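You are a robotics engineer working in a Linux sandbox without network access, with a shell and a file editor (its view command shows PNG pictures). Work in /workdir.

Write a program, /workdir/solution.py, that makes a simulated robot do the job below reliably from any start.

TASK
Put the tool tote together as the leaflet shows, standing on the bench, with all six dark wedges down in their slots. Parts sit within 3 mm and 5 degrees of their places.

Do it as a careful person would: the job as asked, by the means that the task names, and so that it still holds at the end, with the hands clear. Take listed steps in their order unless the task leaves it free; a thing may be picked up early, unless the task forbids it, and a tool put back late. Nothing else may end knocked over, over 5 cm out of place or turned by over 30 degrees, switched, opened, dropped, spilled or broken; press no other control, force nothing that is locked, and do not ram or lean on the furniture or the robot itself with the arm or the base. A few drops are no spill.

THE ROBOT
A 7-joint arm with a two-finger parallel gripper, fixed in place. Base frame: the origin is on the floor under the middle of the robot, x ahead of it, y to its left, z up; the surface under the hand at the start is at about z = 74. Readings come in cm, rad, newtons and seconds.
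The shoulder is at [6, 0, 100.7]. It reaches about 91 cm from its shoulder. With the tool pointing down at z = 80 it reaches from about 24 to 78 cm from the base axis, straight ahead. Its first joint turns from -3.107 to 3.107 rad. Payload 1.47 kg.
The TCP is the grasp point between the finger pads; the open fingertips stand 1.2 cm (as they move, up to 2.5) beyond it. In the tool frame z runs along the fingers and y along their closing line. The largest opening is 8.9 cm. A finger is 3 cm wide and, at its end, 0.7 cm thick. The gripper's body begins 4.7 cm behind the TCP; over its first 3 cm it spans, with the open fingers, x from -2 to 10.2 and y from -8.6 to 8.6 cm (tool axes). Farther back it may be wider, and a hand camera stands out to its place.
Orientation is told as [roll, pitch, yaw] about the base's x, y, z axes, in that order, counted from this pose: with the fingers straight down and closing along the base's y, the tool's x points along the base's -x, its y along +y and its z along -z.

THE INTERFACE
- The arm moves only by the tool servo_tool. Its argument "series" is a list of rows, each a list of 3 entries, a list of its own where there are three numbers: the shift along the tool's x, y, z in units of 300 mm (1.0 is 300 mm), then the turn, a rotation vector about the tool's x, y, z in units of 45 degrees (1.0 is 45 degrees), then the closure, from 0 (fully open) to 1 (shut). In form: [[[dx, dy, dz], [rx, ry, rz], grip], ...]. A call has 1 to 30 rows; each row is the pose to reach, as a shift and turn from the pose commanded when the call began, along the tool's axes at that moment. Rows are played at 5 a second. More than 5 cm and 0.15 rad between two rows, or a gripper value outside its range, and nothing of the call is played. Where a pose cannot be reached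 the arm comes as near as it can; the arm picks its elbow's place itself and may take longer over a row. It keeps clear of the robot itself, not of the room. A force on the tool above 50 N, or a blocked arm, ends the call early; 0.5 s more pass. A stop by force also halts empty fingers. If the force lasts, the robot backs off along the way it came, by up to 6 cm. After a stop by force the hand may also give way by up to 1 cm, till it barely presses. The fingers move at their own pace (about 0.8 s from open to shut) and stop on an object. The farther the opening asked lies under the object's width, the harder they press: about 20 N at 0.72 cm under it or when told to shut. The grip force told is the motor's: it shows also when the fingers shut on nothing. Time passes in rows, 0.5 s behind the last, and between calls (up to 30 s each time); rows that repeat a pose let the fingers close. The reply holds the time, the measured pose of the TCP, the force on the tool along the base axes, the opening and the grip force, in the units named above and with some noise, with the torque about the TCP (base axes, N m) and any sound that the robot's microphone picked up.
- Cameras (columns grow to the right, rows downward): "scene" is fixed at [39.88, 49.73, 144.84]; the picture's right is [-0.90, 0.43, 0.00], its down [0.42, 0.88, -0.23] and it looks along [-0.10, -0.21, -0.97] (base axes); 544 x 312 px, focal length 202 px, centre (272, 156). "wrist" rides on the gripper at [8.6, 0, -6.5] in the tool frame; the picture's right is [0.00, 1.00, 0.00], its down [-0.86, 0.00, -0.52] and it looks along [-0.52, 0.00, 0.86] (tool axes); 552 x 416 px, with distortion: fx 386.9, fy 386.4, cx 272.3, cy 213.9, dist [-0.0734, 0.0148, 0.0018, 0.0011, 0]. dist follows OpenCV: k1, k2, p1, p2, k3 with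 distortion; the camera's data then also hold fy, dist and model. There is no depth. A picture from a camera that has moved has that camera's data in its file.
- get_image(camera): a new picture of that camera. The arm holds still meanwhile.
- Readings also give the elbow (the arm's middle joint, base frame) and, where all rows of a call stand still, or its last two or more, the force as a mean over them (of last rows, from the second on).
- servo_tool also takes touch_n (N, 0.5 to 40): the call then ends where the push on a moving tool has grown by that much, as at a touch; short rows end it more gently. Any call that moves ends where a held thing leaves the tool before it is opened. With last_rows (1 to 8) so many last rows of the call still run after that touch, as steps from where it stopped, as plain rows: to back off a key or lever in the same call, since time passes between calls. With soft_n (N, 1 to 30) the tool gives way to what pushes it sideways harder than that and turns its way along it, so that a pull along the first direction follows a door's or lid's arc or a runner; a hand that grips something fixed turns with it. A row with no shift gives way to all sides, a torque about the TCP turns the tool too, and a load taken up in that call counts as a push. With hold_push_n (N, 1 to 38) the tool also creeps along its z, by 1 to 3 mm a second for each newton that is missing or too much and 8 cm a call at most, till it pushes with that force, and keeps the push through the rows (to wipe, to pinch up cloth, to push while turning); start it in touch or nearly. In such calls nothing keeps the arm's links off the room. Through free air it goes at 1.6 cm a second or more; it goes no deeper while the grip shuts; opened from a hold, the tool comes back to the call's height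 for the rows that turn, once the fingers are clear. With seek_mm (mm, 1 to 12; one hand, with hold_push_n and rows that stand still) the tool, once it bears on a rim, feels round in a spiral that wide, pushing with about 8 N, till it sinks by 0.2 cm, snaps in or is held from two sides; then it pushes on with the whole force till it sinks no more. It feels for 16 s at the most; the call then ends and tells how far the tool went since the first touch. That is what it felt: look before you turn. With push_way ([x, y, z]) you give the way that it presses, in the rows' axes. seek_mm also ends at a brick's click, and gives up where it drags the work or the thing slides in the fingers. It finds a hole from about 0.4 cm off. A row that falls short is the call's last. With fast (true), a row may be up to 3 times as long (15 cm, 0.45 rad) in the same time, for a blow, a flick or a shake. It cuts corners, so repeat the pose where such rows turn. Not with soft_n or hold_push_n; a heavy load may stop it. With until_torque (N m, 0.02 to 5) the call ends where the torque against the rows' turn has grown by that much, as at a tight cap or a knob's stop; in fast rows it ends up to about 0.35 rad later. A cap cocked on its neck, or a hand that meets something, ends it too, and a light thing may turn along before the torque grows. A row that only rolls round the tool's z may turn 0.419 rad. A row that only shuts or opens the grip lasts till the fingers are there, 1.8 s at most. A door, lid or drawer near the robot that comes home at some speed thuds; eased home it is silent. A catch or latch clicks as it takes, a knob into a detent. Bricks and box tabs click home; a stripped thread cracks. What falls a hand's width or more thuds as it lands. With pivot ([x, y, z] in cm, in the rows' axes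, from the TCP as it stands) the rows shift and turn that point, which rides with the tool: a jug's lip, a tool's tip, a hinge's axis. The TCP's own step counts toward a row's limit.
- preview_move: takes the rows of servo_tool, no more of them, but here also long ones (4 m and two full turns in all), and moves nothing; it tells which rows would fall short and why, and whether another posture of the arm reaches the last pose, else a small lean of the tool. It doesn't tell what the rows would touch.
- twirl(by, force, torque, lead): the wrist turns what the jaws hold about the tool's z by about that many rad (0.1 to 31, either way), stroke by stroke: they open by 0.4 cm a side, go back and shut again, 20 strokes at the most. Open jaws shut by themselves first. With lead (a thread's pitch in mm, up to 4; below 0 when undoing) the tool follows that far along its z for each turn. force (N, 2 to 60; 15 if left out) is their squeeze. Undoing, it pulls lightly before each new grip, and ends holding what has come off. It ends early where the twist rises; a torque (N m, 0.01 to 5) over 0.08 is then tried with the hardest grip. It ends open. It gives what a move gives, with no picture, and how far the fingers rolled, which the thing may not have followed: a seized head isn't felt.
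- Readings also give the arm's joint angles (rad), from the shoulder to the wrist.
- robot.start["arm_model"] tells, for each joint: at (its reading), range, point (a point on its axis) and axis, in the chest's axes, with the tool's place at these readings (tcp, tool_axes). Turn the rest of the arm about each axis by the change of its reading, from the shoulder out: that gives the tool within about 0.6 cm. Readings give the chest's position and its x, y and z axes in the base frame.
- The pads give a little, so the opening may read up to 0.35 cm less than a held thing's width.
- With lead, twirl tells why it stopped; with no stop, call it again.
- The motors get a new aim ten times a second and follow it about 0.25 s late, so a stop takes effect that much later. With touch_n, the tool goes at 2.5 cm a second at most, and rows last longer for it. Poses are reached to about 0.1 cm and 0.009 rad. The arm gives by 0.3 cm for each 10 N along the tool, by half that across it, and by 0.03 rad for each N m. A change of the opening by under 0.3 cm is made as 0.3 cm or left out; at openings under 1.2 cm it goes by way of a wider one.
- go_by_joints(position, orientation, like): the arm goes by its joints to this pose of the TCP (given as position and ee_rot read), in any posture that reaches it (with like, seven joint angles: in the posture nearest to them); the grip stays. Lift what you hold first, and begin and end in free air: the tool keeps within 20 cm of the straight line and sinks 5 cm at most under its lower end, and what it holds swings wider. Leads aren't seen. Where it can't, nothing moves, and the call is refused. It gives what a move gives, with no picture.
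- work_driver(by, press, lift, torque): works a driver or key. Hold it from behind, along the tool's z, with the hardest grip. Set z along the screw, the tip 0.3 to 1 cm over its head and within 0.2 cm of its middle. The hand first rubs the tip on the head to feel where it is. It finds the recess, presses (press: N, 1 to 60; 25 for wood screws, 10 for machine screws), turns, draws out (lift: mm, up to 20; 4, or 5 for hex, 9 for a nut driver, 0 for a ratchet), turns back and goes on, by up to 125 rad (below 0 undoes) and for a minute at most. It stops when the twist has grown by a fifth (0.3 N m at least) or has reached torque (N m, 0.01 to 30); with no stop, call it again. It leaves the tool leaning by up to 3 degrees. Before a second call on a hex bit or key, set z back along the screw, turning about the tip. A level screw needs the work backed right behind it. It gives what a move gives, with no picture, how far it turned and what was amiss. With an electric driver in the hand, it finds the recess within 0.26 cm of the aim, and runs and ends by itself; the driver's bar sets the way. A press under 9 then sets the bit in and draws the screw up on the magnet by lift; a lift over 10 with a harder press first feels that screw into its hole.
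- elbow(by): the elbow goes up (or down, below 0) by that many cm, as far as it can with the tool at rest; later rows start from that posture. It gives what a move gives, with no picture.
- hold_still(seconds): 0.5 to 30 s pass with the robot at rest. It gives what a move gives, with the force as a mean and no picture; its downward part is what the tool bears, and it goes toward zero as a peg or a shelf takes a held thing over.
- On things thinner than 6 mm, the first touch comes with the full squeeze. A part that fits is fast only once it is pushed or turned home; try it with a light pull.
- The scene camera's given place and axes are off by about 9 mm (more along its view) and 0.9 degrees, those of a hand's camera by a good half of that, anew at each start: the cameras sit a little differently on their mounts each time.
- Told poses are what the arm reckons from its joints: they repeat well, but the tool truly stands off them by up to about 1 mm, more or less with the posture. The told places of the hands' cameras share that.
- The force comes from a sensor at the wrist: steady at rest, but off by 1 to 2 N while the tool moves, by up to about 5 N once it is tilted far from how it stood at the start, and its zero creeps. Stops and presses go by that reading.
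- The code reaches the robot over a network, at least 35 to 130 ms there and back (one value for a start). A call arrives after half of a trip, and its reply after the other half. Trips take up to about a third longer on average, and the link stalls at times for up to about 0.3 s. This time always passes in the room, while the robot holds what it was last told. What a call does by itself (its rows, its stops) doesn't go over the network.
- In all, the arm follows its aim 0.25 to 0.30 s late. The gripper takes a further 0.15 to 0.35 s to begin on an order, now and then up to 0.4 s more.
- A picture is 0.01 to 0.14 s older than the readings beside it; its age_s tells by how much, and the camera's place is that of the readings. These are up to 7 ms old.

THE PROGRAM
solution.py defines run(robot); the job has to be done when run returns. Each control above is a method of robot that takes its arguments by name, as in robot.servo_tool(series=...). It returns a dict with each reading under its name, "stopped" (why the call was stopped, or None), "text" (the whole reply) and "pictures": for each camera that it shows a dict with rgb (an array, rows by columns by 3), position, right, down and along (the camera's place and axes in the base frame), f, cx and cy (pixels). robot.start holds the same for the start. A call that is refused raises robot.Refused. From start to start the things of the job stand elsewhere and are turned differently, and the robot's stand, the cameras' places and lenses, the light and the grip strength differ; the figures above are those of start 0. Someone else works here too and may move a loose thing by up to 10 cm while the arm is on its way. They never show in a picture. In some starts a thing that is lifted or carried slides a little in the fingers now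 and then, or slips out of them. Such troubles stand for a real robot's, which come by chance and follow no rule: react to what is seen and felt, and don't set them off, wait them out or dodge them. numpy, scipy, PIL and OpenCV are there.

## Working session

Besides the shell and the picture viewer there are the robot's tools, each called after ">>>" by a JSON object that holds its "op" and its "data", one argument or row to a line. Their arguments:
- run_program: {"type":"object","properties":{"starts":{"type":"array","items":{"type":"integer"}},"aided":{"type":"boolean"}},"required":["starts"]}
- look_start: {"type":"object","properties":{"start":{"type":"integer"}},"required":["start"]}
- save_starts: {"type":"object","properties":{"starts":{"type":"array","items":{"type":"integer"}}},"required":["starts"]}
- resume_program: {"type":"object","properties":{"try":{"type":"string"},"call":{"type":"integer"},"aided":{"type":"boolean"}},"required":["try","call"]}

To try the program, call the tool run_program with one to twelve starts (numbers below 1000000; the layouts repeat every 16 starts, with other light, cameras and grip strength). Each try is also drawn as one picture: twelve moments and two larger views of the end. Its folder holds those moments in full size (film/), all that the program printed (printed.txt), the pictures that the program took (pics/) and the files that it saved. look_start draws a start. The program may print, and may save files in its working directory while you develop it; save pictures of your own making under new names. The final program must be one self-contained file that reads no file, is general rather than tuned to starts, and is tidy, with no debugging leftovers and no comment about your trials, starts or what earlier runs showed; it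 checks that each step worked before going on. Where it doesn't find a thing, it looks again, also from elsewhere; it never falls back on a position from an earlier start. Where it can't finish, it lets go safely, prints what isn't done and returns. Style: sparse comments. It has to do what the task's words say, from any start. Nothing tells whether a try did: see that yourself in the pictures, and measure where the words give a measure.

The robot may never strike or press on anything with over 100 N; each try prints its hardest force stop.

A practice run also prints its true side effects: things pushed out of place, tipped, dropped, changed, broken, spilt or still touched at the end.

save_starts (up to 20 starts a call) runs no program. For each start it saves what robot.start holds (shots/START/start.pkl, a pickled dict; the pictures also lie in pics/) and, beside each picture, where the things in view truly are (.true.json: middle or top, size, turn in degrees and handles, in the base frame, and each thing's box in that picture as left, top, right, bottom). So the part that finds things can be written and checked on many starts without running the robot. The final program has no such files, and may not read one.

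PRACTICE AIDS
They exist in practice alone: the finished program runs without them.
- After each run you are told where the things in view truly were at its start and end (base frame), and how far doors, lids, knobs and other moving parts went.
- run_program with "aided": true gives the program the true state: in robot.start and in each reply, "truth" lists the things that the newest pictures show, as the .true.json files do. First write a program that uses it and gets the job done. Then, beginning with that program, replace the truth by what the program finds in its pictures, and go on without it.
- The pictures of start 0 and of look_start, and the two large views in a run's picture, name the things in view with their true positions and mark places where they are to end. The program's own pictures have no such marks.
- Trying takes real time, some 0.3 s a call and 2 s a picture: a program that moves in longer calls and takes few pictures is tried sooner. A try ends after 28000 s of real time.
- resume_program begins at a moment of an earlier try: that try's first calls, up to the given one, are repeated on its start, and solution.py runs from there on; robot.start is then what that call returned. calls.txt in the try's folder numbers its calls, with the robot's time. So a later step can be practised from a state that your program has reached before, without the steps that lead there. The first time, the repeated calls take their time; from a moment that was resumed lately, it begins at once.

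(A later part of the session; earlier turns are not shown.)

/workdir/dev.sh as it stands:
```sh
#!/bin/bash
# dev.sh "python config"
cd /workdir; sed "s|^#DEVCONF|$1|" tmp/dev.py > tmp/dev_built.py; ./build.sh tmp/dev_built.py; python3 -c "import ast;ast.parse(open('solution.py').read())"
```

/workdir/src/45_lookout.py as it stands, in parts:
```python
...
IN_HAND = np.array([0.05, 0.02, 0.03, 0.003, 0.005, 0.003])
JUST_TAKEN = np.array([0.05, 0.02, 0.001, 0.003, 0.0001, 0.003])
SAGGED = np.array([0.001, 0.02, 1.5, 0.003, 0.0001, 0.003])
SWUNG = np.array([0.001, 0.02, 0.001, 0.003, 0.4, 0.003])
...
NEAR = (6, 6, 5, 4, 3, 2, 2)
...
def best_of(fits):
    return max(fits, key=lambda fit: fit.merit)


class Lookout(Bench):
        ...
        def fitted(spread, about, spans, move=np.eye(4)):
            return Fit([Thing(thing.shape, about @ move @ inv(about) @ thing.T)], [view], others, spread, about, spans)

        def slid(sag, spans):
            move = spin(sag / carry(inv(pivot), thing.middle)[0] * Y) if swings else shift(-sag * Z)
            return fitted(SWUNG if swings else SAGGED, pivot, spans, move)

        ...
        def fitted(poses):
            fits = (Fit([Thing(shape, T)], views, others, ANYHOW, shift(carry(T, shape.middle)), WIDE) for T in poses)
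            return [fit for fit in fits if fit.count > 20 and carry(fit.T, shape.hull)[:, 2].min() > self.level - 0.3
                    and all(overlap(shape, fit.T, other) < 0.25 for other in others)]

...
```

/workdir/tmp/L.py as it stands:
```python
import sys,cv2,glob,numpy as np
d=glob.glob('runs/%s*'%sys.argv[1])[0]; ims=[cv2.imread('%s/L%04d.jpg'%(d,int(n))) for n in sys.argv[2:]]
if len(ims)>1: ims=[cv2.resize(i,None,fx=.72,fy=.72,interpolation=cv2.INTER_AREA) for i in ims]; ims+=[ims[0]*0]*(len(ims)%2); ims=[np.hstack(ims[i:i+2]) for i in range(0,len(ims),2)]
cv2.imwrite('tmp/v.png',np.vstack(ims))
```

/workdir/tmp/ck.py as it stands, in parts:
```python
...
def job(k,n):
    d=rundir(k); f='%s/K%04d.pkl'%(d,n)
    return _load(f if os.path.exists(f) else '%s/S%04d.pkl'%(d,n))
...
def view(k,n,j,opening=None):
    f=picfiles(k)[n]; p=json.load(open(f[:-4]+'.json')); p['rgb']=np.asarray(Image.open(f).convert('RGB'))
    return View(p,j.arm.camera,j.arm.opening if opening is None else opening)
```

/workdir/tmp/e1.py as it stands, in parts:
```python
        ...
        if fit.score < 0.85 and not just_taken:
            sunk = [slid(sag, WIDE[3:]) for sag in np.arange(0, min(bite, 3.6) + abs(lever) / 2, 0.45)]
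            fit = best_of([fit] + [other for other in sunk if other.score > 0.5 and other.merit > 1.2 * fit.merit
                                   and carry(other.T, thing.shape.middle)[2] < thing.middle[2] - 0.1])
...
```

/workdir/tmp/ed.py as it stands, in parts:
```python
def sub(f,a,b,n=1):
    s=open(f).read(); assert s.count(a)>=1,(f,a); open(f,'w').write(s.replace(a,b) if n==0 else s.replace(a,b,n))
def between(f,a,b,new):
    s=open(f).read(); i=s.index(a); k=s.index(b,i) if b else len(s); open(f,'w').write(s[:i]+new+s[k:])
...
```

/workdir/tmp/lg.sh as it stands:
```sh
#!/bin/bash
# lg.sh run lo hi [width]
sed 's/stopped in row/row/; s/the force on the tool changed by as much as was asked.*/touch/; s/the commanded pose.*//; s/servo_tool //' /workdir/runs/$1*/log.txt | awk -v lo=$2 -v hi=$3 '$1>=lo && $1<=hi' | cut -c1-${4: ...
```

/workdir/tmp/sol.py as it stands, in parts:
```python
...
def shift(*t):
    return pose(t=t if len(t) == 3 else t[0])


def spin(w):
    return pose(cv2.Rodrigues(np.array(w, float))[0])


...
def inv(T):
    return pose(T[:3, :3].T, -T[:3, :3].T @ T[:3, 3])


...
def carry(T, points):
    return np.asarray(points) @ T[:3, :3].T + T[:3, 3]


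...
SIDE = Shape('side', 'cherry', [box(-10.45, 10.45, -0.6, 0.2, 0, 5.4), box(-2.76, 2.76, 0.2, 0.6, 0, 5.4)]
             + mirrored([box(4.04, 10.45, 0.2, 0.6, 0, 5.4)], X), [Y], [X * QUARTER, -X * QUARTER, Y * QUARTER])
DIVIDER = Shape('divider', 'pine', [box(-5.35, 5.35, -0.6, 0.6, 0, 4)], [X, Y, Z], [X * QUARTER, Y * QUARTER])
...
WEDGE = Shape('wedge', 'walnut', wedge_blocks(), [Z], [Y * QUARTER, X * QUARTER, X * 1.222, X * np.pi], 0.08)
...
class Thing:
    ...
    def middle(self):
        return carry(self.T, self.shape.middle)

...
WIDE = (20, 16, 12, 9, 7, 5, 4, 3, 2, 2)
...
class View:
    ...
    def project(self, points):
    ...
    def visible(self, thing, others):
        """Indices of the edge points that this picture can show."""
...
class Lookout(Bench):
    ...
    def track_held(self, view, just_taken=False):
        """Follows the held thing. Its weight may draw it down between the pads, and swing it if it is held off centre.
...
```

```bash
cd /workdir && cat tmp/ck.py tmp/a8.py tmp/a9.py tmp/dev.py; cat tmp/t10.py
```

```text
# load checkpoints and pictures of a run
import sys,glob,json,os
src=open('/workdir/solution.py').read(); exec(src)
from PIL import Image
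class _Fake: n=0
_S['r']=_Fake(); _log=lambda *a:print(*a)
def rundir(k): return glob.glob('/workdir/runs/%s*'%k)[0]
def job(k,n):
    d=rundir(k); f='%s/K%04d.pkl'%(d,n)
    return _load(f if os.path.exists(f) else '%s/S%04d.pkl'%(d,n))
def picfiles(k):
    d=rundir(k); calls=[l.split() for l in open(d+'/calls.txt')]
    ns=[int(c[0]) for c in calls if 'get_image' in c]; fs=sorted(glob.glob(d+'/pics/*.png'),key=lambda f:int(os.path.basename(f).split('_')[0]))
    return dict(zip(ns[::-1],fs[::-1]))
def view(k,n,j,opening=None):
    f=picfiles(k)[n]; p=json.load(open(f[:-4]+'.json')); p['rgb']=np.asarray(Image.open(f).convert('RGB'))
    return View(p,j.arm.camera,j.arm.opening if opening is None else opening)
# replay track_held over runs' looks; prints where old or new deviates
exec(open('tmp/ck.py').read())
import re
def replay(run,lo=0,hi=9999,verbose=False):
  fresh=False; last=None; tt=0; cnt=0
  for l in open(rundir(run)+'/log.txt'):
    w=l.split()
    if len(w)>1 and w[1]=='take': fresh=True
    if ' look held' not in l: continue
    n=int(w[0])
    if not lo<=n<=hi: continue
    j=job(run,n); v=view(run,n,j); old=j.hold
    if fresh or last is None:
        fh=h=f0=j.first_hold; prev=(np.zeros(3),np.zeros(3))
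    last=1
    j.first_hold,j.hold=fh,h; t=time.time(); j.track_held(v,fresh); t=time.time()-t; fh,h=j.first_hold,j.hold; tt+=t; cnt+=1
    f=Fit([j.held],[v],j.things,IN_HAND/100,v.tool,(2,2))
    d=lambda H:((H@inv(f0)@shift(0,0,1.5))[:3,3]-1.5*Z,rotvec(H@inv(f0))[1])
    cur=tuple(np.r_[d(H)[0][[0,2]],d(H)[1]*8] for H in (h,old))
    if verbose or max(np.abs(a-b).max() for a,b in zip(cur,prev))>0.3:
        print(run[-3:],n,j.held.shape.name[:4],'F' if fresh else '','%.2f/%d'%(f.score,f.count),'new',_r(cur[0]/[1,1,8]),'old',_r(cur[1]/[1,1,8]),l.split()[3],flush=True); prev=cur
    fresh=False
  print(run,'looks',cnt,'t %.2f'%(tt/max(cnt,1)),flush=True)
if sys.argv[1]=='-v': replay(sys.argv[2],int(sys.argv[3]),int(sys.argv[4]),True)
else:
  for r in sys.argv[1:]: replay('0*_start'+r)
exec(open('tmp/ck.py').read())
for r,n0,n in ('025_start215',76,79),('024_start208',164,169):
    j0=job(r,n0); v0=view(r,n0,j0); j0.hold=j0.first_hold; j0.track_held(v0,True)
    j=job(r,n); v=view(r,n,j); j.hold=j.first_hold=j0.first_hold
    F=Fit
    class Fit2(F):
        def __init__(s,*a,**k):
            F.__init__(s,*a,**k); H=inv(v.tool)@s.T@inv(j0.first_hold)
            print('  %.2f/%d tot %.0f merit %.0f'%(s.score,s.count,s.total,s.merit),_r((H@shift(0,0,1.5))[:3,3]-1.5*Z),_r(rotvec(H)[1]))
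    Fit=Fit2; j.track_held(v); Fit=F; print(_r(v.tool[:3,2]))


# ======== dev wrapper
import pickle, os, time, traceback
RESUME = None
STOP_AFTER = None
MAX_TROUBLE = 2
#DEVCONF
class _R:
    def __init__(s, robot): s.robot, s.start, s.n, s.Refused = robot, robot.start, 0, robot.Refused
    def __getattr__(s, name):
        f = getattr(s.robot, name)
        def g(**k):
            s.n += 1
            o = f(**k)
            if name != 'get_image' and (o['stopped'] or 'out of reach' in o['text'] or 'sound' in o['text'].lower()):
                _log('  !', name, o['stopped'], [l for l in o['text'].split('\n') if 'reach' in l or 'ound' in l])
            return o
        return g
_LOG = []
_S = {'job': None, 'pic': 0, 'r': None}
def _log(*a):
    with open('log.txt', 'a') as f: f.write('%4d %s\n' % (_S['r'].n, ' '.join(str(x) for x in a).replace('np.float64', '')))
def _r(v, n=2): return np.round(v, n).tolist()
SH = {s.name: s for s in (BOTTOM, END, SIDE, DIVIDER, HANDLE, WEDGE, STAND, LEAFLET)}
class _P(pickle.Pickler):
    def persistent_id(s, o): return o.name if isinstance(o, Shape) else 'robot' if isinstance(o, _R) else None
class _U(pickle.Unpickler):
    def persistent_load(s, i): return _S['r'] if i == 'robot' else SH[i]
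    def find_class(s, m, n): return globals()[n] if n in ('Job', 'Arm', 'Thing', 'Seat', 'Camera', 'View', 'Plan', 'Chart') else super().find_class(m, n)
def _state(o): return {k: v for k, v in o.__dict__.items()}
def _save(name):
    j = _S['job']; d = _state(j); a = _state(j.arm); a['reply'] = {k: v for k, v in a['reply'].items() if k != 'pictures'}
    a['camera'] = _state(a['camera']); d['arm'] = a; d['skyline'] = None
    objs = j.things + [s for st in j.steps for s in st]
    class P(_P):
        def persistent_id(s, o):
            if isinstance(o, (Thing, Seat)): return 'obj%d' % objs.index(o)
            return _P.persistent_id(s, o)
    P(open(name, 'wb')).dump((d, [_state(o) for o in objs]))
def _load(name, n_things=16):
    objs = {}
    class U(_U):
        def persistent_load(s, i):
            if i.startswith('obj'): return objs.setdefault(int(i[3:]), object.__new__(Thing))
            return _U.persistent_load(s, i)
    d, states = U(open(name, 'rb')).load()
    for k, st in enumerate(states):
        o = objs.setdefault(k, object.__new__(Thing)); o.__dict__.update(st)
        if 'gates' in st: o.__class__ = Seat
    j = object.__new__(Job); a = object.__new__(Arm); a.__dict__.update(d['arm']); c = Camera(); c.__dict__.update(a.camera); a.camera = c
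    j.__dict__.update(d); j.arm = a
    if not hasattr(j, 'square'):
        j.set_outline(np.c_[j.outline[:, :2], j.outline[:, 0] * 0 + 74], j.facing(j.bottom.T)[:, 0])
    j.skyline = j.relief(j.things, 7)
    if not hasattr(j, 'taken_hold'): j.taken_hold = j.hold
    for s, new in zip(sum(j.steps, []), sum(leaflet_steps(), [])):
        for k in 'short', 'rise', 'stance', 'misses': setattr(s, k, getattr(new, k))
    return j
def _overlay(j, v):
    im = cv2.resize(v.image[..., ::-1].astype(np.uint8), None, fx=2, fy=2, interpolation=cv2.INTER_CUBIC)
    for t in j.things:
        for p in (v.project(carry(t.T, t.shape.edges[v.visible(t, j.things)]))[0] * 2 + .5).round().astype(int):
            im[p[1]:p[1] + 2, p[0]:p[0] + 2] = (0, 0, 255) if t.lost else (255, 0, 255) if t is j.held else (255, 255, 0) if t in j.tote() else (0, 255, 0)
    return im
def _wrap(cls, name, before=None, after=None):
    old = getattr(cls, name)
    def f(self, *a, **k):
        if before: before(self, *a, **k)
        o = old(self, *a, **k)
        if after: after(self, o, *a, **k)
        return o
    setattr(cls, name, f)
def _after_look(j, v, **k):
    n = _S['r'].n
    cv2.imwrite('L%04d.jpg' % n, _overlay(j, v), [1, 85]); _save('K%04d.pkl' % n)
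    msg = ''
    if j.held:
        f = Fit([j.held], [v], j.things, IN_HAND / 100, v.tool, (2, 2)); h = j.hold @ _S.get('hold0', np.eye(4))
        msg = 'held %.2f/%d d%s r%s' % (f.score, f.count, _r(h[:3, 3]), _r(rotvec(h), 3))
        s = _S.get('seat')
        if s:
            left = j.depth_left(s, j.held.T); w = j.place_of(s, left); leads = [-14 * s.way + 0.8 * Z] if s.shape is HANDLE else s.leads
            msg += ' left %.2f miss %s rot %s' % (left, _r((carry(j.held.T, leads) - carry(w, leads)) @ j.bottom.T[:3, :3] * 10, 1), _r(rotvec(j.held.T @ inv(w)) @ j.bottom.T[:3, :3], 3))
    s = j.steps[4][0]
    for t in j.loose(HANDLE):
        if t is not j.held and len(j.tote()) > 10 and j.engaged(s, t.T): msg += ' bar left %.2f' % j.depth_left(s, t.T)
    f = Fit(j.tote(), [v], j.things, IN_PLAY / 100, None, (2, 2))
    _log('look', msg, 'tote %.2f/%d' % (f.score, f.count), _r(j.bottom.T[:3, 3]), [_r(rotvec(t.T @ inv(j.bottom.T @ t.seat.T)) @ j.bottom.T[:3, 1], 3) for t in j.tote() if t.shape is END and len(j.tote()) > 10] or '', [t.shape.name for t in j.things if t.lost] or '')
def _before_next(j):
    seats = j.open_seats()
    _S['seat'] = None; _save('S%04d.pkl' % _S['r'].n)
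    done = sum(bool(s.thing) for st in j.steps for s in st)
    _log('== next', seats[0].shape.name, 'done', done, 'clock', j.arm.reply.get('clock'), 'cpu', round(time.process_time()))
    if STOP_AFTER is not None and done >= STOP_AFTER: raise SystemExit
def _before_take(j, p):
    _S['hold0'] = p.G
    _log('take', p.thing.shape.name, _r(p.thing.middle, 1), 'G', _r(p.G[:3, 3]), 'tilt', _r(tilts(p.thing.T @ p.twin @ p.grip)), 'w', p.width, 'goal', _r(p.goal if np.ndim(p.goal) == 0 else p.goal[:3, 3], 1))
_wrap(Lookout, 'look', None, _after_look)
_wrap(Job, 'do_next', _before_next)
def _before_free(j):
    if _S.get('troubles', 0) > MAX_TROUBLE: raise SystemExit
_wrap(Job, 'free_hand', _before_free)
_wrap(Job, 'take', _before_take, lambda j, o, p: _log('  opening', j.arm.opening))
_wrap(Job, 'insert', lambda j, s, u: _S.update(seat=s))
_wrap(Job, 'align', lambda j, s, g: _log('align', g, s.misses))
_wrap(Job, 'creep', lambda j, *a: _S.update(n0=_S['r'].n, F=[]), lambda j, o, *a: _log('  creep', o, 'steps', _S['r'].n - _S['n0'] - 1, 'of', _r(a[1]), 'F', [_r(-f @ a[0], 1) for f, g in _S['F']]))
_wrap(Arm, 'follow', None, lambda a, o, *x, **k: _S.setdefault('F', []).append((a.felt, np.array(a.reply['ft_force']))))
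_wrap(Job, 'check', None, lambda j, o, s, t, *a: _log('check', bool(s.thing), t.lost, _r((inv(j.bottom.T @ s.T) @ t.T)[:3, 3]), _r(rotvec(inv(j.bottom.T @ s.T) @ t.T), 3)))
_wrap(Job, 'push', lambda j, s, b: _log('push', _r(j.depth_left(s, b.T))))
_wrap(Job, 'withdraw', lambda j, *a: _log('withdraw'))
_wrap(Lookout, 'candidates', None, lambda j, o, *a: _log('  cand', [(_r(f.score), int(f.count), _r(carry(f.T, a[0].middle), 1), _r(f.T[2, :3], 1)) for f in sorted(o, key=lambda f: -f.score)[:3]], 'cpu', round(time.process_time())))
_wrap(Job, 'find_tote_from_above', None, lambda j, o: _log('from above', not j.bottom.lost, _r(j.bottom.T[:3, 3])))
_wrap(Job, 'drag', lambda j, t: _log('drag', t.shape.name, _r(t.middle, 1)))
_wrap(Job, 'pass_ledge', lambda j, s: _log('pass_ledge'))
_wrap(Bench, 'low_way', None, lambda j, o, *a: _S.update(low=o))
_wrap(Bench, 'route', lambda j, *a: _S.update(low='-'), lambda j, o, *a: j.held and _log('  route', 'short' if _S['low'] == '-' else 'NONE' if _S['low'] is None else 'low' if (o[0] + o[1])[0] is _S['low'][0] else 'OLD', len(o[0]), len(o[1]), 'top', _r(max(carry(T @ j.hold, j.held.shape.hull)[:, 2].min() for T in o[0] + o[1]) - j.level, 1)))
_wrap(Job, 'press', lambda j, *a: _log('press'))
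_wrap(Job, 'set_down', lambda j, *a: _log('set_down'))
_wrap(Job, 'feed', lambda j, s, l: _log('feed', _r(l)))
_wrap(Arm, 'force', None, lambda a, o: _S.get('seat') and _S['seat'].shape is HANDLE and _log('  force', _r(o @ _S['job'].bottom.T[:3, :3]), _r(np.array(a.reply['wrist_torque']) @ _S['job'].bottom.T[:3, :3])))
_wrap(Job, 'advance', lambda j, s, l: _log('advance', _r(l)))
_wrap(Job, 'inspect', lambda j: _log('inspect'), lambda j, o: _log('  inspected', len(j.tote())))
_wrap(Lookout, 'find_again', lambda j, t, g: _log('find', t.shape.name, _r(t.middle, 1)), lambda j, o, t, g: _log('  found', _r(t.middle, 1), 'up', _r(t.T[2, :3])))
_wrap(Lookout, 'survey', None, lambda j, o: _log('survey', len(j.things), 'level', _r(j.level), 'cam', _r(j.arm.camera.offset[:3, 3])))
_oi = Trouble.__init__
Trouble.__init__ = lambda s, m: (_log('TROUBLE', m), _oi(s, m), _S.update(troubles=_S.get('troubles', 0) + (3 if 'not to be seen' in m else 1)))[1]
_run = run
def run(robot):
    r = _S['r'] = _R(robot)
    try:
        if RESUME:
            r.n = int(RESUME[-8:-4]); j = _S['job'] = _load(RESUME); j.assemble(); j.stand_clear()
        else:
            _wrap(Job, '__init__', None, lambda j, o, rb: _S.update(job=j)); _run(r)
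    except SystemExit: pass
    except Exception: _log(traceback.format_exc()); print(traceback.format_exc()[-400:])
    j = _S['job']; print('seated', sum(bool(s.thing) for st in j.steps for s in st), 'cpu', round(time.process_time()))
# offline planning on the true layouts
from sol import *
from lay import layout
import pickle,sys,time
LE={2:(70.5,60.1,-51),4:(61.1,57.5,-38),8:(77.5,49.4,-40),9:(77.9,-10.4,-91),12:(55.6,58.6,-37),0:(64.6,62.8,-50),1:(76.8,57.9,-48)}
class Rb: pass
import sol
OUT=[]
def _pr(m):
    OUT[0].append('!'+m[14:])
    if sum(o[0]=='!' for o in OUT[0])>3: raise KeyError('troubles')
sol.print=_pr
class Sim(Job):
    def inspect(s): pass
    def free_hand(s):
        if s.held: s.out.append('(held)'); s.held=None
    def look(s): pass
    def push(s,seat,t):
        T=s.pushing_pose(seat,3.8); s.out.append('push t%.1f'%tilts(T)); t.T=s.place_of(seat); seat.thing,t.seat=t,seat
    def take(s,p):
        s.p=p; p.thing.T=p.thing.T@p.twin; s.route(p.thing.T@p.grip@shift(0,0,-HOVER),p.width+SPARE); s.arm.T=p.thing.T@p.grip; s.width=p.width; s.held,s.hold,s.width=p.thing,inv(p.G),p.width
    def set_down(s,T):
        s.route(shift(1.2*Z)@T@inv(s.hold),s.width)
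        s.out.append('MOVE %s t%.1f>%.1f%s'%(s.held.shape.name[:3],tilts(s.arm.T),tilts(T@inv(s.hold)),'' if abs(T[2,2])>.99 else ' '+'xyz'[np.abs(T[2,:3]).argmax()])); s.held.T=T; s.held=None; s.arm.T=T@inv(s.hold)@shift(0,0,-HOVER)
        if sum('MOVE' in o for o in s.out[-8:])==8: raise KeyError('loop')
    def drag(s,t):
        p=s.plan_dragging(t)
        if p is None: raise Trouble('no drag')
        s.route(p[0]@shift(0,0,-4),0); t.T=shift(p[1][:3,3]-p[0][:3,3])@t.T; s.arm.T=p[1]@shift(0,0,-4); s.out.append('MDRAG '+t.shape.name)
        if sum('MDRAG' in o for o in s.out)>6: raise KeyError('drag loop')
    def slide(s,T): s.out.append('SLIDE %s %.2f'%((inv(s.bottom.T)@T)[:2,3].round(1),rotvec(inv(s.bottom.T)@T)[2])); s.bottom.T=T; s.held=None; s.arm.T=T@inv(s.hold)@shift(0,0,-HOVER)
    def insert(s,seat,until):
        if not s.engaged(seat,s.held.T): s.route(s.approach(seat)@inv(s.hold),s.width)
        until=0 if seat.shape is WEDGE else until; t=s.held
        t.T=s.place_of(seat,until); s.out.append('%s%s%s'%(seat.shape.name[:3],' t%.1f'%tilts(t.T@s.p.G) if tilts(t.T@s.p.G)>.01 and seat.step!=1 else '',' %.1f'%until if until else '')); s.held=None
        s.arm.T=t.T@inv(s.hold)@shift(0,0,-HOVER)
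        if until==0: seat.thing,t.seat=t,seat
def make(k):
    r=Rb(); r.start=pickle.load(open(f'shots/{k}/start.pkl','rb')); j=Sim(r); j.things=layout(k); j.bottom=j.of(BOTTOM)[0]; j.out=[]; OUT[:]=[j.out]
    if k in LE and not j.of(LEAFLET): j.things.append(Thing(LEAFLET,shift(*LE[k][:2],74)@spin(np.radians(LE[k][2])*Z)))
    j.arm.T=shift(42,10,109)@spin(-0.9*Z)@DOWN; j.set_outline(np.concatenate([carry(t.T,t.shape.hull) for t in j.things]),j.facing(j.bottom.T)[:,0]); return j
if __name__=='__main__':
  for k in map(int,sys.argv[1:]):
    j=make(k); t0=time.time()
    try: j.assemble()
    except (Trouble,KeyError) as e: j.out.append('FAIL %s'%e)
    print(k,round(time.time()-t0),'; '.join(j.out),flush=True)
```

```bash
cd /workdir && export OMP_NUM_THREADS=1 && cat tmp/ed.py && python3 - <<'E'
exec(open('tmp/ed.py').read())
between(L,"        def slid(sag, spans):","        if fit.score < 0.55 and thing.shape is not WEDGE:",'''        def slid(sag, spans):
            move = spin(sag / carry(inv(pivot), thing.middle)[0] * Y) if swings else shift(-sag * Z)
            return fitted(np.maximum(SWUNG if swings else SAGGED, 0 if edge_on else IN_HAND), pivot, spans, move)

        edge_on = thing.shape in (SIDE, DIVIDER) and self.width < 2
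        if edge_on:
            fit = first = fitted(JUST_TAKEN, pads, NEAR) if just_taken else slid(0, NEAR)
        else:
            fit = first = fitted(IN_HAND, pads, NEAR)
        if fit.score < 0.85 and not just_taken:
            stride, spans = (0.2, NEAR) if thing.shape is WEDGE else (0.45, WIDE[3:])
            sunk = [slid(sag, spans) for sag in np.arange(0, min(bite, 3.6) + abs(lever) / 2, stride)]
            fit = best_of([fit] + [other for other in sunk if other.score > 0.5 and other.merit > 1.2 * fit.merit
                                   and carry(other.T, thing.shape.middle)[2] < thing.middle[2] - 0.1])
''')
E
./dev.sh "MAX_TROUBLE=7"; python3 tmp/a9.py; grep -n "track_held" -A32 src/45_lookout.py | sed -n 1,45p
```

```text
def sub(f,a,b,n=1):
    s=open(f).read(); assert s.count(a)>=1,(f,a); open(f,'w').write(s.replace(a,b) if n==0 else s.replace(a,b,n))
def between(f,a,b,new):
    s=open(f).read(); i=s.index(a); k=s.index(b,i) if b else len(s); open(f,'w').write(s[:i]+new+s[k:])
G,V,A,B,L,P,J,D='src/10_geom.py','src/20_vision.py','src/30_arm.py','src/40_bench.py','src/45_lookout.py','src/50_plan.py','src/60_job.py','tmp/dev.py'
  0.26/66 tot 56 merit 14 [0.08, -0.0, 0.03] -0.0
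  0.30/70 tot 57 merit 17 [-0.01, -0.0, 0.12] 0.0
  0.59/70 tot 64 merit 38 [-0.01, -0.01, 0.4] -0.0
  0.60/70 tot 63 merit 38 [-0.0, -0.01, 0.4] 0.0
  0.44/71 tot 49 merit 22 [-0.01, -0.02, 0.57] -0.0
  0.36/68 tot 49 merit 18 [-0.02, 0.0, 0.83] -0.0
  0.50/68 tot 56 merit 28 [-0.0, 0.0, 1.17] 0.0
  0.50/68 tot 55 merit 27 [-0.0, 0.0, 1.17] 0.0
  0.50/68 tot 55 merit 27 [-0.0, 0.0, 1.17] 0.0
  0.22/71 tot 23 merit 5 [-0.0, 0.0, 1.55] -0.0
  0.15/75 tot 18 merit 3 [-0.0, 0.0, 1.81] -0.0
  0.08/81 tot 12 merit 1 [0.0, 0.0, 2.05] -0.0
[-0.0, 0.0, -1.0]
  0.25/203 tot 175 merit 44 [-0.07, 0.04, -0.01] -0.0
  0.79/237 tot 288 merit 228 [-0.84, 0.02, 2.64] -0.01
  0.79/237 tot 288 merit 228 [-0.84, 0.02, 2.64] -0.01
  0.79/237 tot 287 merit 227 [-0.84, 0.02, 2.64] -0.01
  0.79/237 tot 287 merit 227 [-0.85, 0.02, 2.64] -0.01
  0.82/236 tot 283 merit 232 [-0.84, 0.03, 2.77] -0.01
  0.82/235 tot 282 merit 231 [-0.84, 0.03, 2.77] -0.01
  0.82/235 tot 281 merit 231 [-0.85, 0.03, 2.77] -0.01
  0.82/235 tot 281 merit 231 [-0.85, 0.03, 2.77] -0.01
[0.21, 0.15, -0.97]
164:    def track_held(self, view, just_taken=False):
165-        """Follows the held thing. Its weight may draw it down between the pads, and swing it if it is held off centre.
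166-
167-        A board is seen edge on, which tells little of its pitch: so it is taken to move in this way only.
168-        """
169-        thing, others = self.held, [other for other in self.things if other is not self.held]
170-        thing.T = view.tool @ self.first_hold
171-        pads = self.pads_frame(view.tool)
172-        lever = carry(inv(pads), thing.middle)[0]
173-        bite = carry(inv(pads), thing.corners)[:, 2].max() - carry(inv(pads) @ view.tool, PAD)[:, 2].min()
174-        swings = abs(lever) > 0.4
175-        pivot = pads @ shift(-PAD_RADIUS ** 2 / lever * X) if swings else pads
176-
177-        def fitted(spread, about, spans, move=np.eye(4)):
178-            return Fit([Thing(thing.shape, about @ move @ inv(about) @ thing.T)], [view], others, spread, about, spans)
179-
180-        def slid(sag, spans):
181-            move = spin(sag / carry(inv(pivot), thing.middle)[0] * Y) if swings else shift(-sag * Z)
182-            return fitted(np.maximum(SWUNG if swings else SAGGED, 0 if edge_on else IN_HAND), pivot, spans, move)
183-
184-        edge_on = thing.shape in (SIDE, DIVIDER) and self.width < 2
185-        if edge_on:
186-            fit = first = fitted(JUST_TAKEN, pads, NEAR) if just_taken else slid(0, NEAR)
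187-        else:
188-            fit = first = fitted(IN_HAND, pads, NEAR)
189-        if fit.score < 0.85 and not just_taken:
190-            stride, spans = (0.2, NEAR) if thing.shape is WEDGE else (0.45, WIDE[3:])
191-            sunk = [slid(sag, spans) for sag in np.arange(0, min(bite, 3.6) + abs(lever) / 2, stride)]
192-            fit = best_of([fit] + [other for other in sunk if other.score > 0.5 and other.merit > 1.2 * fit.merit
193-                                   and carry(other.T, thing.shape.middle)[2] < thing.middle[2] - 0.1])
194-        if fit.score < 0.55 and thing.shape is not WEDGE:
195-            knocked = [fitted(KNOCKED, pads, WIDE[2:], shift(-sag * Z) @ spin(turn * Y))
196-                       for sag in np.arange(0, min(bite, 3.6), 1.2) for turn in (0, -0.25, 0.25)]
--
249:            self.track_held(view, just_taken)
250-        self.review([view])
251-        return view
252-
253-    def tote_candidates(self, spot, radius, views):
254-        """Fits of the tote as far as it is built, standing within radius of a spot."""
255-        bottom, tote = self.bottom, self.tote()
256-        others = [other for other in self.things if other not in tote and not other.lost]
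257-        body = Solid(np.concatenate([carry(inv(bottom.T) @ part.T, part.shape.blocks) for part in tote]))
258-        body.twins = BOTTOM.twins[:1]
259-        grid = floor_grid(spot[:2] - radius - 20, spot[:2] + radius + 20, 0.5)
```

```bash
cd /workdir && export OMP_NUM_THREADS=1 && cat > tmp/a10.py <<'E'
exec(open('tmp/ck.py').read())
r,n0,n='025_start215',76,79
j0=job(r,n0); v0=view(r,n0,j0); j0.hold=j0.first_hold; j0.track_held(v0,True)
j=job(r,n); v=view(r,n,j)
ims=[]
def crop(j,v,c=None):
    im=cv2.resize(v.image[...,::-1].astype(np.uint8),None,fx=5,fy=5,interpolation=cv2.INTER_CUBIC)
    t=j.held
    if c is not None:
      for p in (v.project(carry(t.T, t.shape.edges[v.visible(t, j.things)]))[0] * 5 + 2).round().astype(int): im[p[1]:p[1] + 2, p[0]:p[0] + 2] = c
    u=(v.project(carry(v.tool,[0,0,3.0]))[0]*5).astype(int)
    return im[u[1]-300:u[1]+300,u[0]-200:u[0]+200]
ims.append(crop(j0,v0,(255,0,255)))
ims.append(crop(j,v))
for s in 0.4,0.85:
    j.held.T=shift(-s*Z)@v.tool@j0.first_hold; ims.append(crop(j,v,(255,0,255)))
cv2.imwrite('tmp/v.png',np.hstack(ims))
E
python3 tmp/a10.py; bash tmp/lg.sh 025_start215 70 125 170
```

```text
  73 look  tote 0.94/128 [49.31, 42.36, 73.92]  
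  76 look held 0.84/71 d[-0.03, -0.0, -0.06] r[-0.0, 0.002, 0.0] tote 0.85/136 [49.32, 42.35, 73.9]  
  76   opening 2.39
  76 set_down
  76   route low 21 3 top 2.5
  79 look held 0.74/71 d[-1.42, -0.01, 1.07] r[0.001, 0.28, 0.0] tote 0.00/0 [49.32, 42.35, 73.93]  
  82   creep False steps 1 of 2.5 F [2.8, 5.2]
  85 look  tote 0.00/0 [49.32, 42.35, 73.93]  ['wedge']
  85 == next end done 0 clock 247.8 cpu 84
  85 find wedge [56.0, 11.0, 76.0]
  94   cand [(0.79, 128, [57.0, 12.1, 74.5], [-1.0, -0.0, -0.0]), (0.54, 142, [56.8, 12.2, 75.0], [0.0, 0.9, 0.3]), (0.45, 41, [55.4, 31.7, 77.9], [0.0, -0.0, 1.0])] cpu 
  94   found [57.0, 12.1, 74.5] up [-1.0, -0.0, -0.0]
  94 take wedge [40.2, 33.5, 76.0] G [-0.6, 0.0, 4.35] tilt 0.0 w 2.4 goal [39.5, 33.5, 73.9]
  97 look  tote 0.78/80 [49.33, 42.32, 73.92]  
 100 look held 0.63/75 d[-0.1, -0.0, -0.09] r[-0.001, 0.009, 0.001] tote 0.69/17 [49.33, 42.32, 73.93]  
 100   opening 2.39
 100 set_down
 100   route low 41 6 top 2.5
 104 look held 0.80/74 d[-0.1, 0.0, -0.09] r[-0.001, 0.01, 0.001] tote 0.72/24 [49.33, 42.32, 73.93]  
 111   creep False steps 5 of 2.5 F [-0.3, -0.4, 0.0, -0.2, 0.1, 2.4]
 114 look  tote 0.75/52 [49.36, 42.35, 73.92]  
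 114 == next end done 0 clock 316.7 cpu 91
 114 take end [24.7, 57.7, 82.1] G [0.0, 0.0, 16.65] tilt 0.0 w 1.4 goal 0.0
 119 look  tote 0.62/43 [49.36, 42.35, 73.93]  
 122 look held 0.82/305 d[0.21, -0.0, 0.09] r[-0.004, 0.005, 0.0] tote 0.54/9 [49.36, 42.35, 73.93]  
 122   opening 1.4
 122   route low 16 3 top 4.9
 125 look held 0.71/304 d[0.2, -0.0, 0.07] r[-0.003, 0.008, 0.001] left 5.91 miss [[0.0, 1.1, 20.0], [-0.0, 1.1, 19.6]] rot [-0.009, -0.006, 0.002] tote 0.86/106 [49.3, 4
 125 align 4.0 0
```

View /workdir/tmp/v.png

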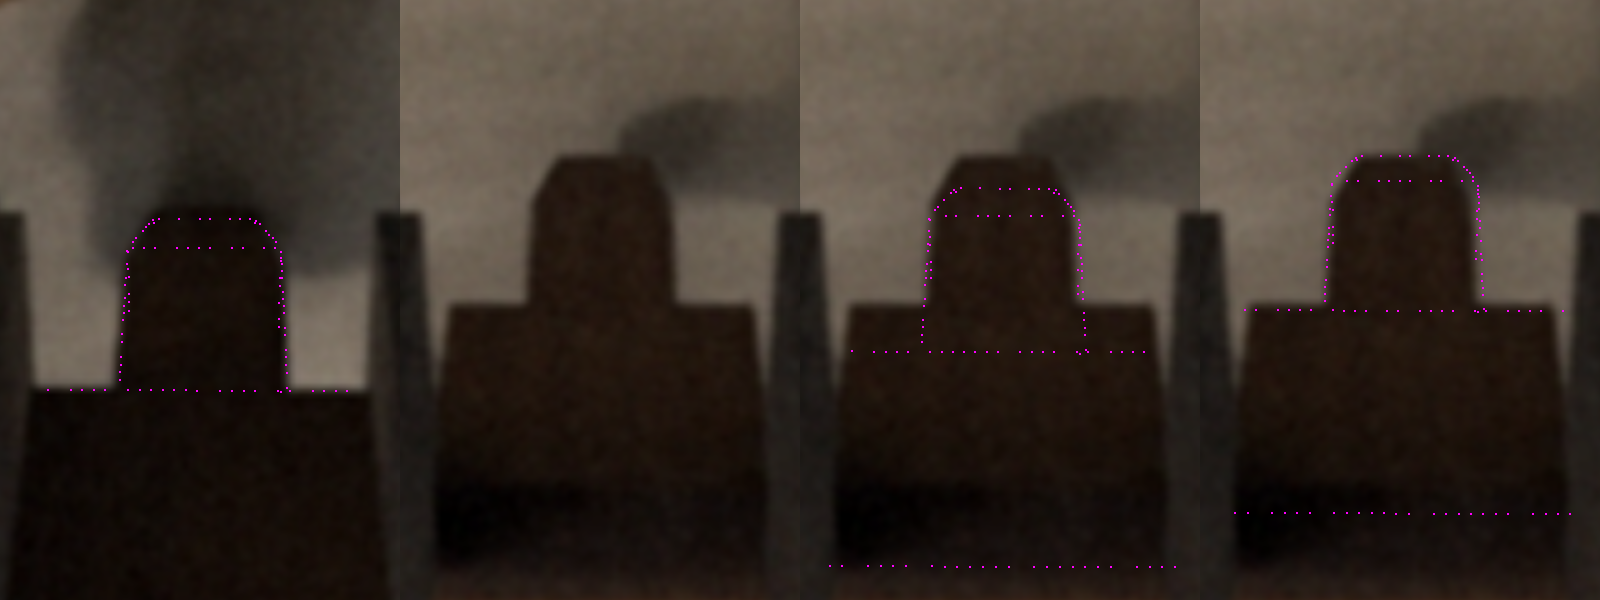

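```bash
cd /workdir && export OMP_NUM_THREADS=1 && python3 - <<'E'
exec(open('tmp/ed.py').read())
sub(L,"        if fit.score < 0.55 and thing.shape is not WEDGE:","        if fit.score < (0.55 if thing.shape is not WEDGE else 0 if fit is first else 0.75):")
sub(L,'''            stride, spans = (0.2, NEAR) if thing.shape is WEDGE else (0.45, WIDE[3:])
            sunk = [slid(sag, spans) for sag in np.arange(0, min(bite, 3.6) + abs(lever) / 2, stride)]
''','''            sunk = [slid(sag, WIDE[3:]) for sag in np.arange(0, min(bite, 3.6) + abs(lever) / 2, 0.45)]
''')
E
./dev.sh "MAX_TROUBLE=7"; python3 tmp/a9.py | head -16; (python3 tmp/a8.py 215 212 217 207 > tmp/o1.txt &  python3 tmp/a8.py 216 218 214 208 > tmp/o2.txt; wait); cat tmp/o1.txt tmp/o2.txt | cut -c1-110
```

```text
  0.26/66 tot 56 merit 14 [0.08, -0.0, 0.03] -0.0
  0.60/70 tot 63 merit 38 [-0.0, -0.01, 0.4] 0.0
  0.61/71 tot 65 merit 40 [-0.01, -0.01, 0.4] -0.0
  0.50/68 tot 54 merit 27 [-0.0, 0.0, 1.17] 0.0
  0.50/68 tot 54 merit 27 [-0.0, -0.0, 1.17] 0.0
  0.15/85 tot 19 merit 3 [0.0, -0.0, 2.3] 0.0
  0.74/71 tot 73 merit 54 [-0.97, -0.01, 1.07] 0.28
  0.66/57 tot 60 merit 40 [-0.46, -0.02, 0.77] -0.07
  0.72/61 tot 73 merit 53 [-1.17, -0.01, 1.17] 0.34
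  0.90/67 tot 108 merit 97 [-0.74, -0.02, 1.82] -0.02
  0.91/66 tot 106 merit 96 [-0.73, -0.02, 1.82] -0.02
  0.91/66 tot 106 merit 97 [-0.74, -0.02, 1.82] -0.02
[-0.0, 0.0, -1.0]
  0.25/203 tot 175 merit 44 [-0.07, 0.04, -0.01] -0.0
  0.79/237 tot 288 merit 228 [-0.84, 0.02, 2.64] -0.01
  0.79/237 tot 288 merit 228 [-0.84, 0.02, 2.64] -0.01
215 79 wedg  0.91/66 new [-0.85, 1.75, -0.02] old [-1.1, 1.04, 0.28] 0.74/71
215 184 end  0.64/265 new [0.07, -0.06, 0.01] old [0.12, -0.41, 0.0] 0.70/268
215 350 wedg  0.44/48 new [-0.1, -0.06, -0.0] old [0.57, -0.52, -0.05] 0.62/61
215 389 wedg  0.44/40 new [-0.15, -0.07, 0.0] old [1.57, -0.95, -0.36] 0.64/64
0*_start215 looks 63 t 0.31
212 140 wedg  0.78/74 new [-0.11, 0.3, -0.0] old [-0.39, 0.56, 0.02] 0.84/71
212 403 side  0.82/81 new [0.01, 0.0, -0.0] old [-0.1, -0.29, -0.05] 0.86/82
212 413 side  0.83/89 new [-0.04, 0.19, -0.06] old [-0.06, 0.08, -0.09] 0.82/91
212 663 side  0.85/92 new [-0.03, 0.2, -0.06] old [-0.01, 0.21, -0.06] 0.83/92
212 757 side  0.77/134 new [0.06, -0.16, 0.05] old [-0.08, -0.03, 0.07] 0.78/136
212 761 side  0.89/143 new [0.1, 0.05, 0.23] old [2.07, -0.39, 0.24] 0.58/150
212 798 side  0.89/150 new [-0.05, 0.26, -0.07] old [-0.25, 0.26, -0.07] 0.83/147
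212 853 side  0.92/145 new [0.05, 0.23, 0.2] old [0.03, 0.18, 0.19] 0.83/144
212 859 side  0.73/120 new [1.39, 2.26, 0.12] old [1.41, 2.59, 0.19] 0.79/123
212 904 side  0.79/101 new [-0.02, 0.2, -0.07] old [-0.02, 0.33, -0.05] 0.75/99
212 998 side  0.70/113 new [-0.06, 0.44, -0.14] old [0.03, 0.7, -0.08] 0.83/104
212 1274 divi  0.59/94 new [-0.03, 1.31, -0.0] old [-0.02, 1.54, 0.08] 0.55/101
212 1278 divi  0.80/96 new [-0.22, 1.49, 0.06] old [-0.22, 1.47, 0.04] 0.74/96
212 1340 divi  0.78/94 new [-0.24, 1.14, 0.06] old [-0.24, 1.31, 0.09] 0.72/94
212 1344 divi  0.85/94 new [-0.26, 0.94, 0.06] old [-0.21, 1.23, 0.13] 0.84/121
212 1348 divi  0.75/122 new [-0.3, 0.64, 0.06] old [-0.12, 1.19, 0.23] 0.79/122
212 1369 divi  0.81/130 new [-0.02, -0.01, -0.0] old [-0.17, -0.19, -0.04] 0.84/97
212 1416 divi  0.75/119 new [-0.02, 3.24, 0.0] old [0.08, 3.62, 0.15] 0.56/122
212 1418 divi  0.65/151 new [-0.01, 3.26, 0.0] old [-0.07, 3.11, -0.05] 0.65/149
0*_start212 looks 227 t 0.24
217 212 wedg  0.48/17 new [-0.04, -0.02, -0.0] old [0.89, 0.02, -0.16] 0.60/63
217 218 wedg  0.73/57 new [-0.07, -0.03, -0.0] old [-0.2, 0.03, 0.02] 0.71/57
217 251 wedg  0.47/24 new [-0.05, -0.01, -0.0] old [0.98, 0.25, -0.38] 0.62/67
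217 253 wedg  0.66/31 new [-0.06, -0.02, -0.0] old [0.05, -0.12, -0.02] 0.64/31
217 345 wedg  0.74/48 new [0.11, 0.47, -0.0] old [-0.04, -0.02, 0.0] 0.44/57
217 354 wedg  0.77/40 new [0.11, 0.47, -0.0] old [0.73, 0.39, -0.3] 0.68/56
217 452 side  0.91/146 new [-0.04, 0.23, -0.07] old [-0.01, 0.24, -0.06] 0.84/148
0*_start217 looks 112 t 0.18
207 310 wedg  0.66/77 new [-0.04, 0.21, -0.0] old [-0.2, 0.32, -0.0] 0.72/86
207 399 side  0.94/147 new [-0.01, 0.11, -0.03] old [0.05, 0.07, -0.04] 0.92/148
207 476 divi  0.93/128 new [-0.1, 0.45, 0.0] old [-0.04, 0.41, -0.01] 0.92/128
207 803 wedg  0.85/113 new [0.09, 0.06, 0.0] old [0.14, -0.26, -0.17] 0.84/125
0*_start207 looks 116 t 0.16
216 269 wedg  0.31/46 new [-0.08, -0.01, 0.0] old [1.45, 0.0, -0.51] 0.52/63
216 338 wedg  0.55/63 new [-0.04, -0.0, -0.0] old [1.26, -0.44, -0.4] 0.63/66
216 394 wedg  0.43/64 new [0.02, 0.01, -0.0] old [1.2, -0.44, -0.3] 0.54/63
216 401 wedg  0.41/48 new [-0.01, 0.01, -0.0] old [1.7, 0.02, -0.8] 0.59/59
216 453 wedg  0.54/45 new [0.01, 0.0, 0.0] old [0.75, -0.29, -0.13] 0.60/66
216 459 wedg  0.12/75 new [0.02, 0.01, 0.0] old [1.06, -0.35, -0.43] 0.57/63
0*_start216 looks 56 t 0.24
218 224 wedg  0.84/89 new [0.03, 0.29, -0.0] old [-0.01, 0.09, 0.12] 0.71/90
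218 296 wedg  0.52/56 new [-0.07, -0.05, 0.0] old [0.25, -0.34, -0.02] 0.56/49
218 350 wedg  0.52/76 new [0.02, -0.03, 0.0] old [1.44, 0.06, -0.5] 0.70/74
218 582 side  0.67/190 new [-0.19, 0.33, -0.0] old [-0.19, -0.03, -0.0] 0.85/152
218 749 divi  0.87/97 new [-0.02, 0.29, 0.0] old [-0.01, 0.33, 0.01] 0.82/97
218 801 hand  0.75/88 new [-0.06, 0.01, 0.05] old [-0.05, 0.04, 0.06] 0.73/89
218 847 hand  0.72/86 new [0.13, 0.0, 0.04] old [0.1, -0.23, -0.01] 0.70/88
0*_start218 looks 147 t 0.24
214 427 side  0.93/178 new [0.54, 1.85, -0.0] old [-0.73, 1.78, -0.01] 0.71/169
214 428 side  0.93/177 new [0.54, 1.85, -0.0] old [0.43, 1.81, -0.01] 0.89/175
214 601 divi  0.71/88 new [0.71, 2.77, -0.05] old [0.62, 2.49, -0.13] 0.63/78
214 603 divi  0.68/119 new [0.72, 2.76, -0.05] old [0.86, 3.01, -0.03] 0.86/120
214 608 divi  0.05/119 new [0.72, 2.76, -0.05] old [1.91, 0.25, -0.3] 0.59/118
0*_start214 looks 81 t 0.21
208 169 end  0.81/237 new [-0.78, 2.76, -0.01] old [0.07, -0.02, 0.0] 0.29/260
0*_start208 looks 16 t 0.30
```

```bash
cd /workdir && export OMP_NUM_THREADS=1 && bash tmp/lg.sh 025_start216 445 520 190; bash tmp/lg.sh 025_start214 595 680 190; python3 tmp/L.py 025_start216 453 459
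```

```text
 447 look held 0.46/75 d[0.07, -0.01, -0.07] r[0.0, 0.002, -0.0] tote 0.68/224 [46.21, 48.02, 73.92]  
 447   opening 2.4
 447   route short 0 2 top 4.8
 449 look held 0.54/69 d[0.06, -0.02, -0.07] r[0.001, 0.001, 0.0] left 2.94 miss [[-15.1, 0.1, 0.0]] rot [0.002, -0.001, -0.008] tote 0.73/195 [46.23, 47.97, 73.94]  
 449 align 2.2 3
 451 look held 0.55/45 d[0.03, -0.01, -0.08] r[0.001, 0.001, 0.0] left 2.40 miss [[0.1, 0.3, 0.0]] rot [0.004, 0.001, -0.012] tote 0.59/234 [46.06, 47.99, 73.92]  
 453 look held 0.60/66 d[1.01, -0.01, -0.34] r[0.001, -0.131, -0.0] left 2.80 miss [[-3.5, -0.2, 0.2]] rot [-0.008, -0.132, -0.003] tote 0.57/236 [45.98, 47.98, 73.93]  
 455 look held 0.62/39 d[1.0, -0.02, -0.35] r[0.001, -0.131, -0.0] left 2.51 miss [[1.7, 0.1, 0.0]] rot [-0.001, -0.004, -0.002] tote 0.04/246 [45.98, 47.98, 73.92]  ['bottom']
 455 TROUBLE the tote has moved
 456 look held 0.61/39 d[1.01, -0.02, -0.34] r[0.001, -0.131, -0.0] left 2.51 miss [[1.7, 0.1, 0.0]] rot [-0.001, -0.003, -0.002] tote 0.03/246 [45.98, 47.98, 73.92]  ['bottom']
 456 set_down
 456   route OLD 12 1 top 4.3
 459 look held 0.57/63 d[1.76, -0.0, -0.27] r[0.0, -0.428, -0.0] left 2.86 miss [[-84.9, 78.4, 1.0]] rot [-0.025, -0.308, 0.101] tote 0.03/62 [45.98, 47.98, 73.92]  ['bottom']
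 460   ! row 3: touch
 467   creep False steps 5 of 2.5 F [0.2, 0.2, 0.3, 0.1, 0.2, 2.0]
 470 look  tote 0.06/110 [45.98, 47.98, 73.92]  ['bottom', 'wedge']
 470 inspect
 485 check False True [-0.0, -0.0, -0.0] [0.001, 0.0, 0.001]
 485 check False True [-0.0, 0.0, 0.0] [-0.001, -0.001, 0.0]
 485 check False True [0.0, 0.0, -0.0] [-0.0, 0.0, 0.0]
 485   inspected 2
 485 == next end done 1 clock 1119.9 cpu 218
 485 find bottom [45.9, 47.9, 75.9]
 495   cand [(0.57, 519, [50.6, 41.5, 75.9], [0.0, -0.0, 1.0]), (0.41, 392, [51.1, 35.0, 75.9], [-0.0, -0.0, 1.0]), (0.3, 602, [50.2, 46.4, 75.9], [0.0, -0.0, 1.0])] cpu 222
 498   cand [(0.56, 738, [50.6, 41.5, 75.9], [0.0, -0.0, 1.0]), (0.41, 612, [51.1, 35.2, 75.9], [-0.0, -0.0, 1.0]), (0.32, 803, [50.2, 46.5, 75.9], [0.0, -0.0, 1.0])] cpu 225
 502   cand [(0.56, 959, [50.6, 41.5, 75.9], [0.0, -0.0, 1.0]), (0.41, 811, [51.1, 35.2, 75.9], [-0.0, -0.0, 1.0]), (0.32, 1024, [50.2, 46.4, 75.9], [0.0, -0.0, 1.0])] cpu 229
 505   cand [(0.54, 1146, [50.6, 41.5, 75.9], [0.0, -0.0, 1.0]), (0.37, 994, [51.1, 35.2, 75.9], [-0.0, -0.0, 1.0]), (0.31, 1206, [50.2, 46.4, 75.9], [0.0, -0.0, 1.0])] cpu 233
 514   cand [(0.54, 1614, [50.6, 41.5, 75.9], [0.0, -0.0, 1.0]), (0.36, 1409, [51.1, 35.6, 75.9], [-0.0, -0.0, 1.0]), (0.29, 1683, [50.2, 46.4, 75.9], [0.0, -0.0, 1.0])] cpu 240
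 516   cand [(0.55, 1832, [50.6, 41.5, 75.9], [0.0, -0.0, 1.0]), (0.36, 1618, [51.1, 35.3, 75.9], [-0.0, -0.0, 1.0]), (0.3, 1881, [50.2, 46.5, 75.9], [0.0, -0.0, 1.0])] cpu 246
 520   cand [(0.55, 2053, [50.6, 41.5, 75.9], [0.0, -0.0, 1.0]), (0.36, 1818, [51.1, 35.3, 75.9], [-0.0, -0.0, 1.0]), (0.31, 2102, [50.2, 46.5, 75.9], [0.0, -0.0, 1.0])] cpu 253
 597 look held 0.87/128 d[0.06, -0.01, -0.02] r[-0.002, 0.002, 0.0] tote 0.00/0 [46.82, 5.72, 73.87]  
 597   opening 1.2
 597   route low 44 1 top 12.8
 601 look held 0.63/78 d[0.87, -0.01, 2.51] r[0.0, -0.125, -0.002] left 2.39 miss [[-4.7, -5.0, 6.7], [-4.4, -4.2, -6.4]] rot [0.122, -0.001, 0.003] tote 0.04/399 [46.82, 5.72, 73.87]  ['bot
 601 align 4.0 0
 603 look held 0.86/120 d[0.96, -0.01, 3.01] r[-0.003, -0.025, 0.002] left 4.29 miss [[0.9, -8.0, -8.4], [0.7, -6.6, 8.9]] rot [-0.162, 0.003, -0.002] tote 0.04/480 [46.82, 5.72, 73.87]  ['b
 603 TROUBLE the tote has moved
 604 look held 0.86/120 d[0.96, -0.01, 3.01] r[-0.003, -0.025, 0.003] left 4.29 miss [[0.9, -8.1, -8.4], [0.7, -6.7, 8.9]] rot [-0.162, 0.003, -0.002] tote 0.04/479 [46.82, 5.72, 73.87]  ['b
 604 set_down
 604   route low 46 2 top 9.8
 608 look held 0.59/118 d[2.42, -0.01, 0.33] r[-0.001, -0.302, 0.001] left 1.15 miss [[181.9, 0.1, 15.5], [185.6, 4.3, -14.0]] rot [0.279, 0.005, 0.036] tote 0.03/106 [46.82, 5.72, 73.87]  [
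 609   ! row 5: touch
 615   creep False steps 4 of 2.5 F [-0.2, -0.2, -0.1, 0.2, 1.0]
 618 look  tote 0.04/153 [46.82, 5.72, 73.87]  ['bottom', 'divider']
 618 == next divider done 9 clock 1242.8 cpu 152
 618 find bottom [46.8, 5.7, 75.9]
 628   cand [(0.07, 329, [47.9, 19.4, 75.9], [0.0, 0.0, 1.0]), (0.05, 293, [40.8, 19.3, 75.9], [0.0, 0.0, 1.0]), (0.04, 355, [48.8, 16.2, 75.9], [0.0, -0.0, 1.0])] cpu 155
 636   cand [(0.35, 464, [42.8, 23.3, 75.9], [-0.0, -0.0, 1.0]), (0.15, 278, [49.4, 31.8, 75.9], [0.0, -0.0, 1.0]), (0.13, 376, [52.7, 26.7, 75.9], [-0.0, 0.0, 1.0])] cpu 158
 638   cand [(0.34, 636, [42.8, 23.3, 75.9], [-0.0, -0.0, 1.0]), (0.13, 766, [38.5, 18.0, 75.9], [-0.0, 0.0, 1.0]), (0.13, 450, [52.0, 26.8, 75.9], [-0.0, -0.0, 1.0])] cpu 161
 680   cand [(0.37, 1605, [42.8, 23.3, 75.9], [-0.0, -0.0, 1.0]), (0.21, 1346, [46.3, 28.0, 75.9], [0.0, 0.0, 1.0]), (0.16, 1755, [38.7, 18.1, 75.9], [-0.0, -0.0, 1.0])] cpu 180
```

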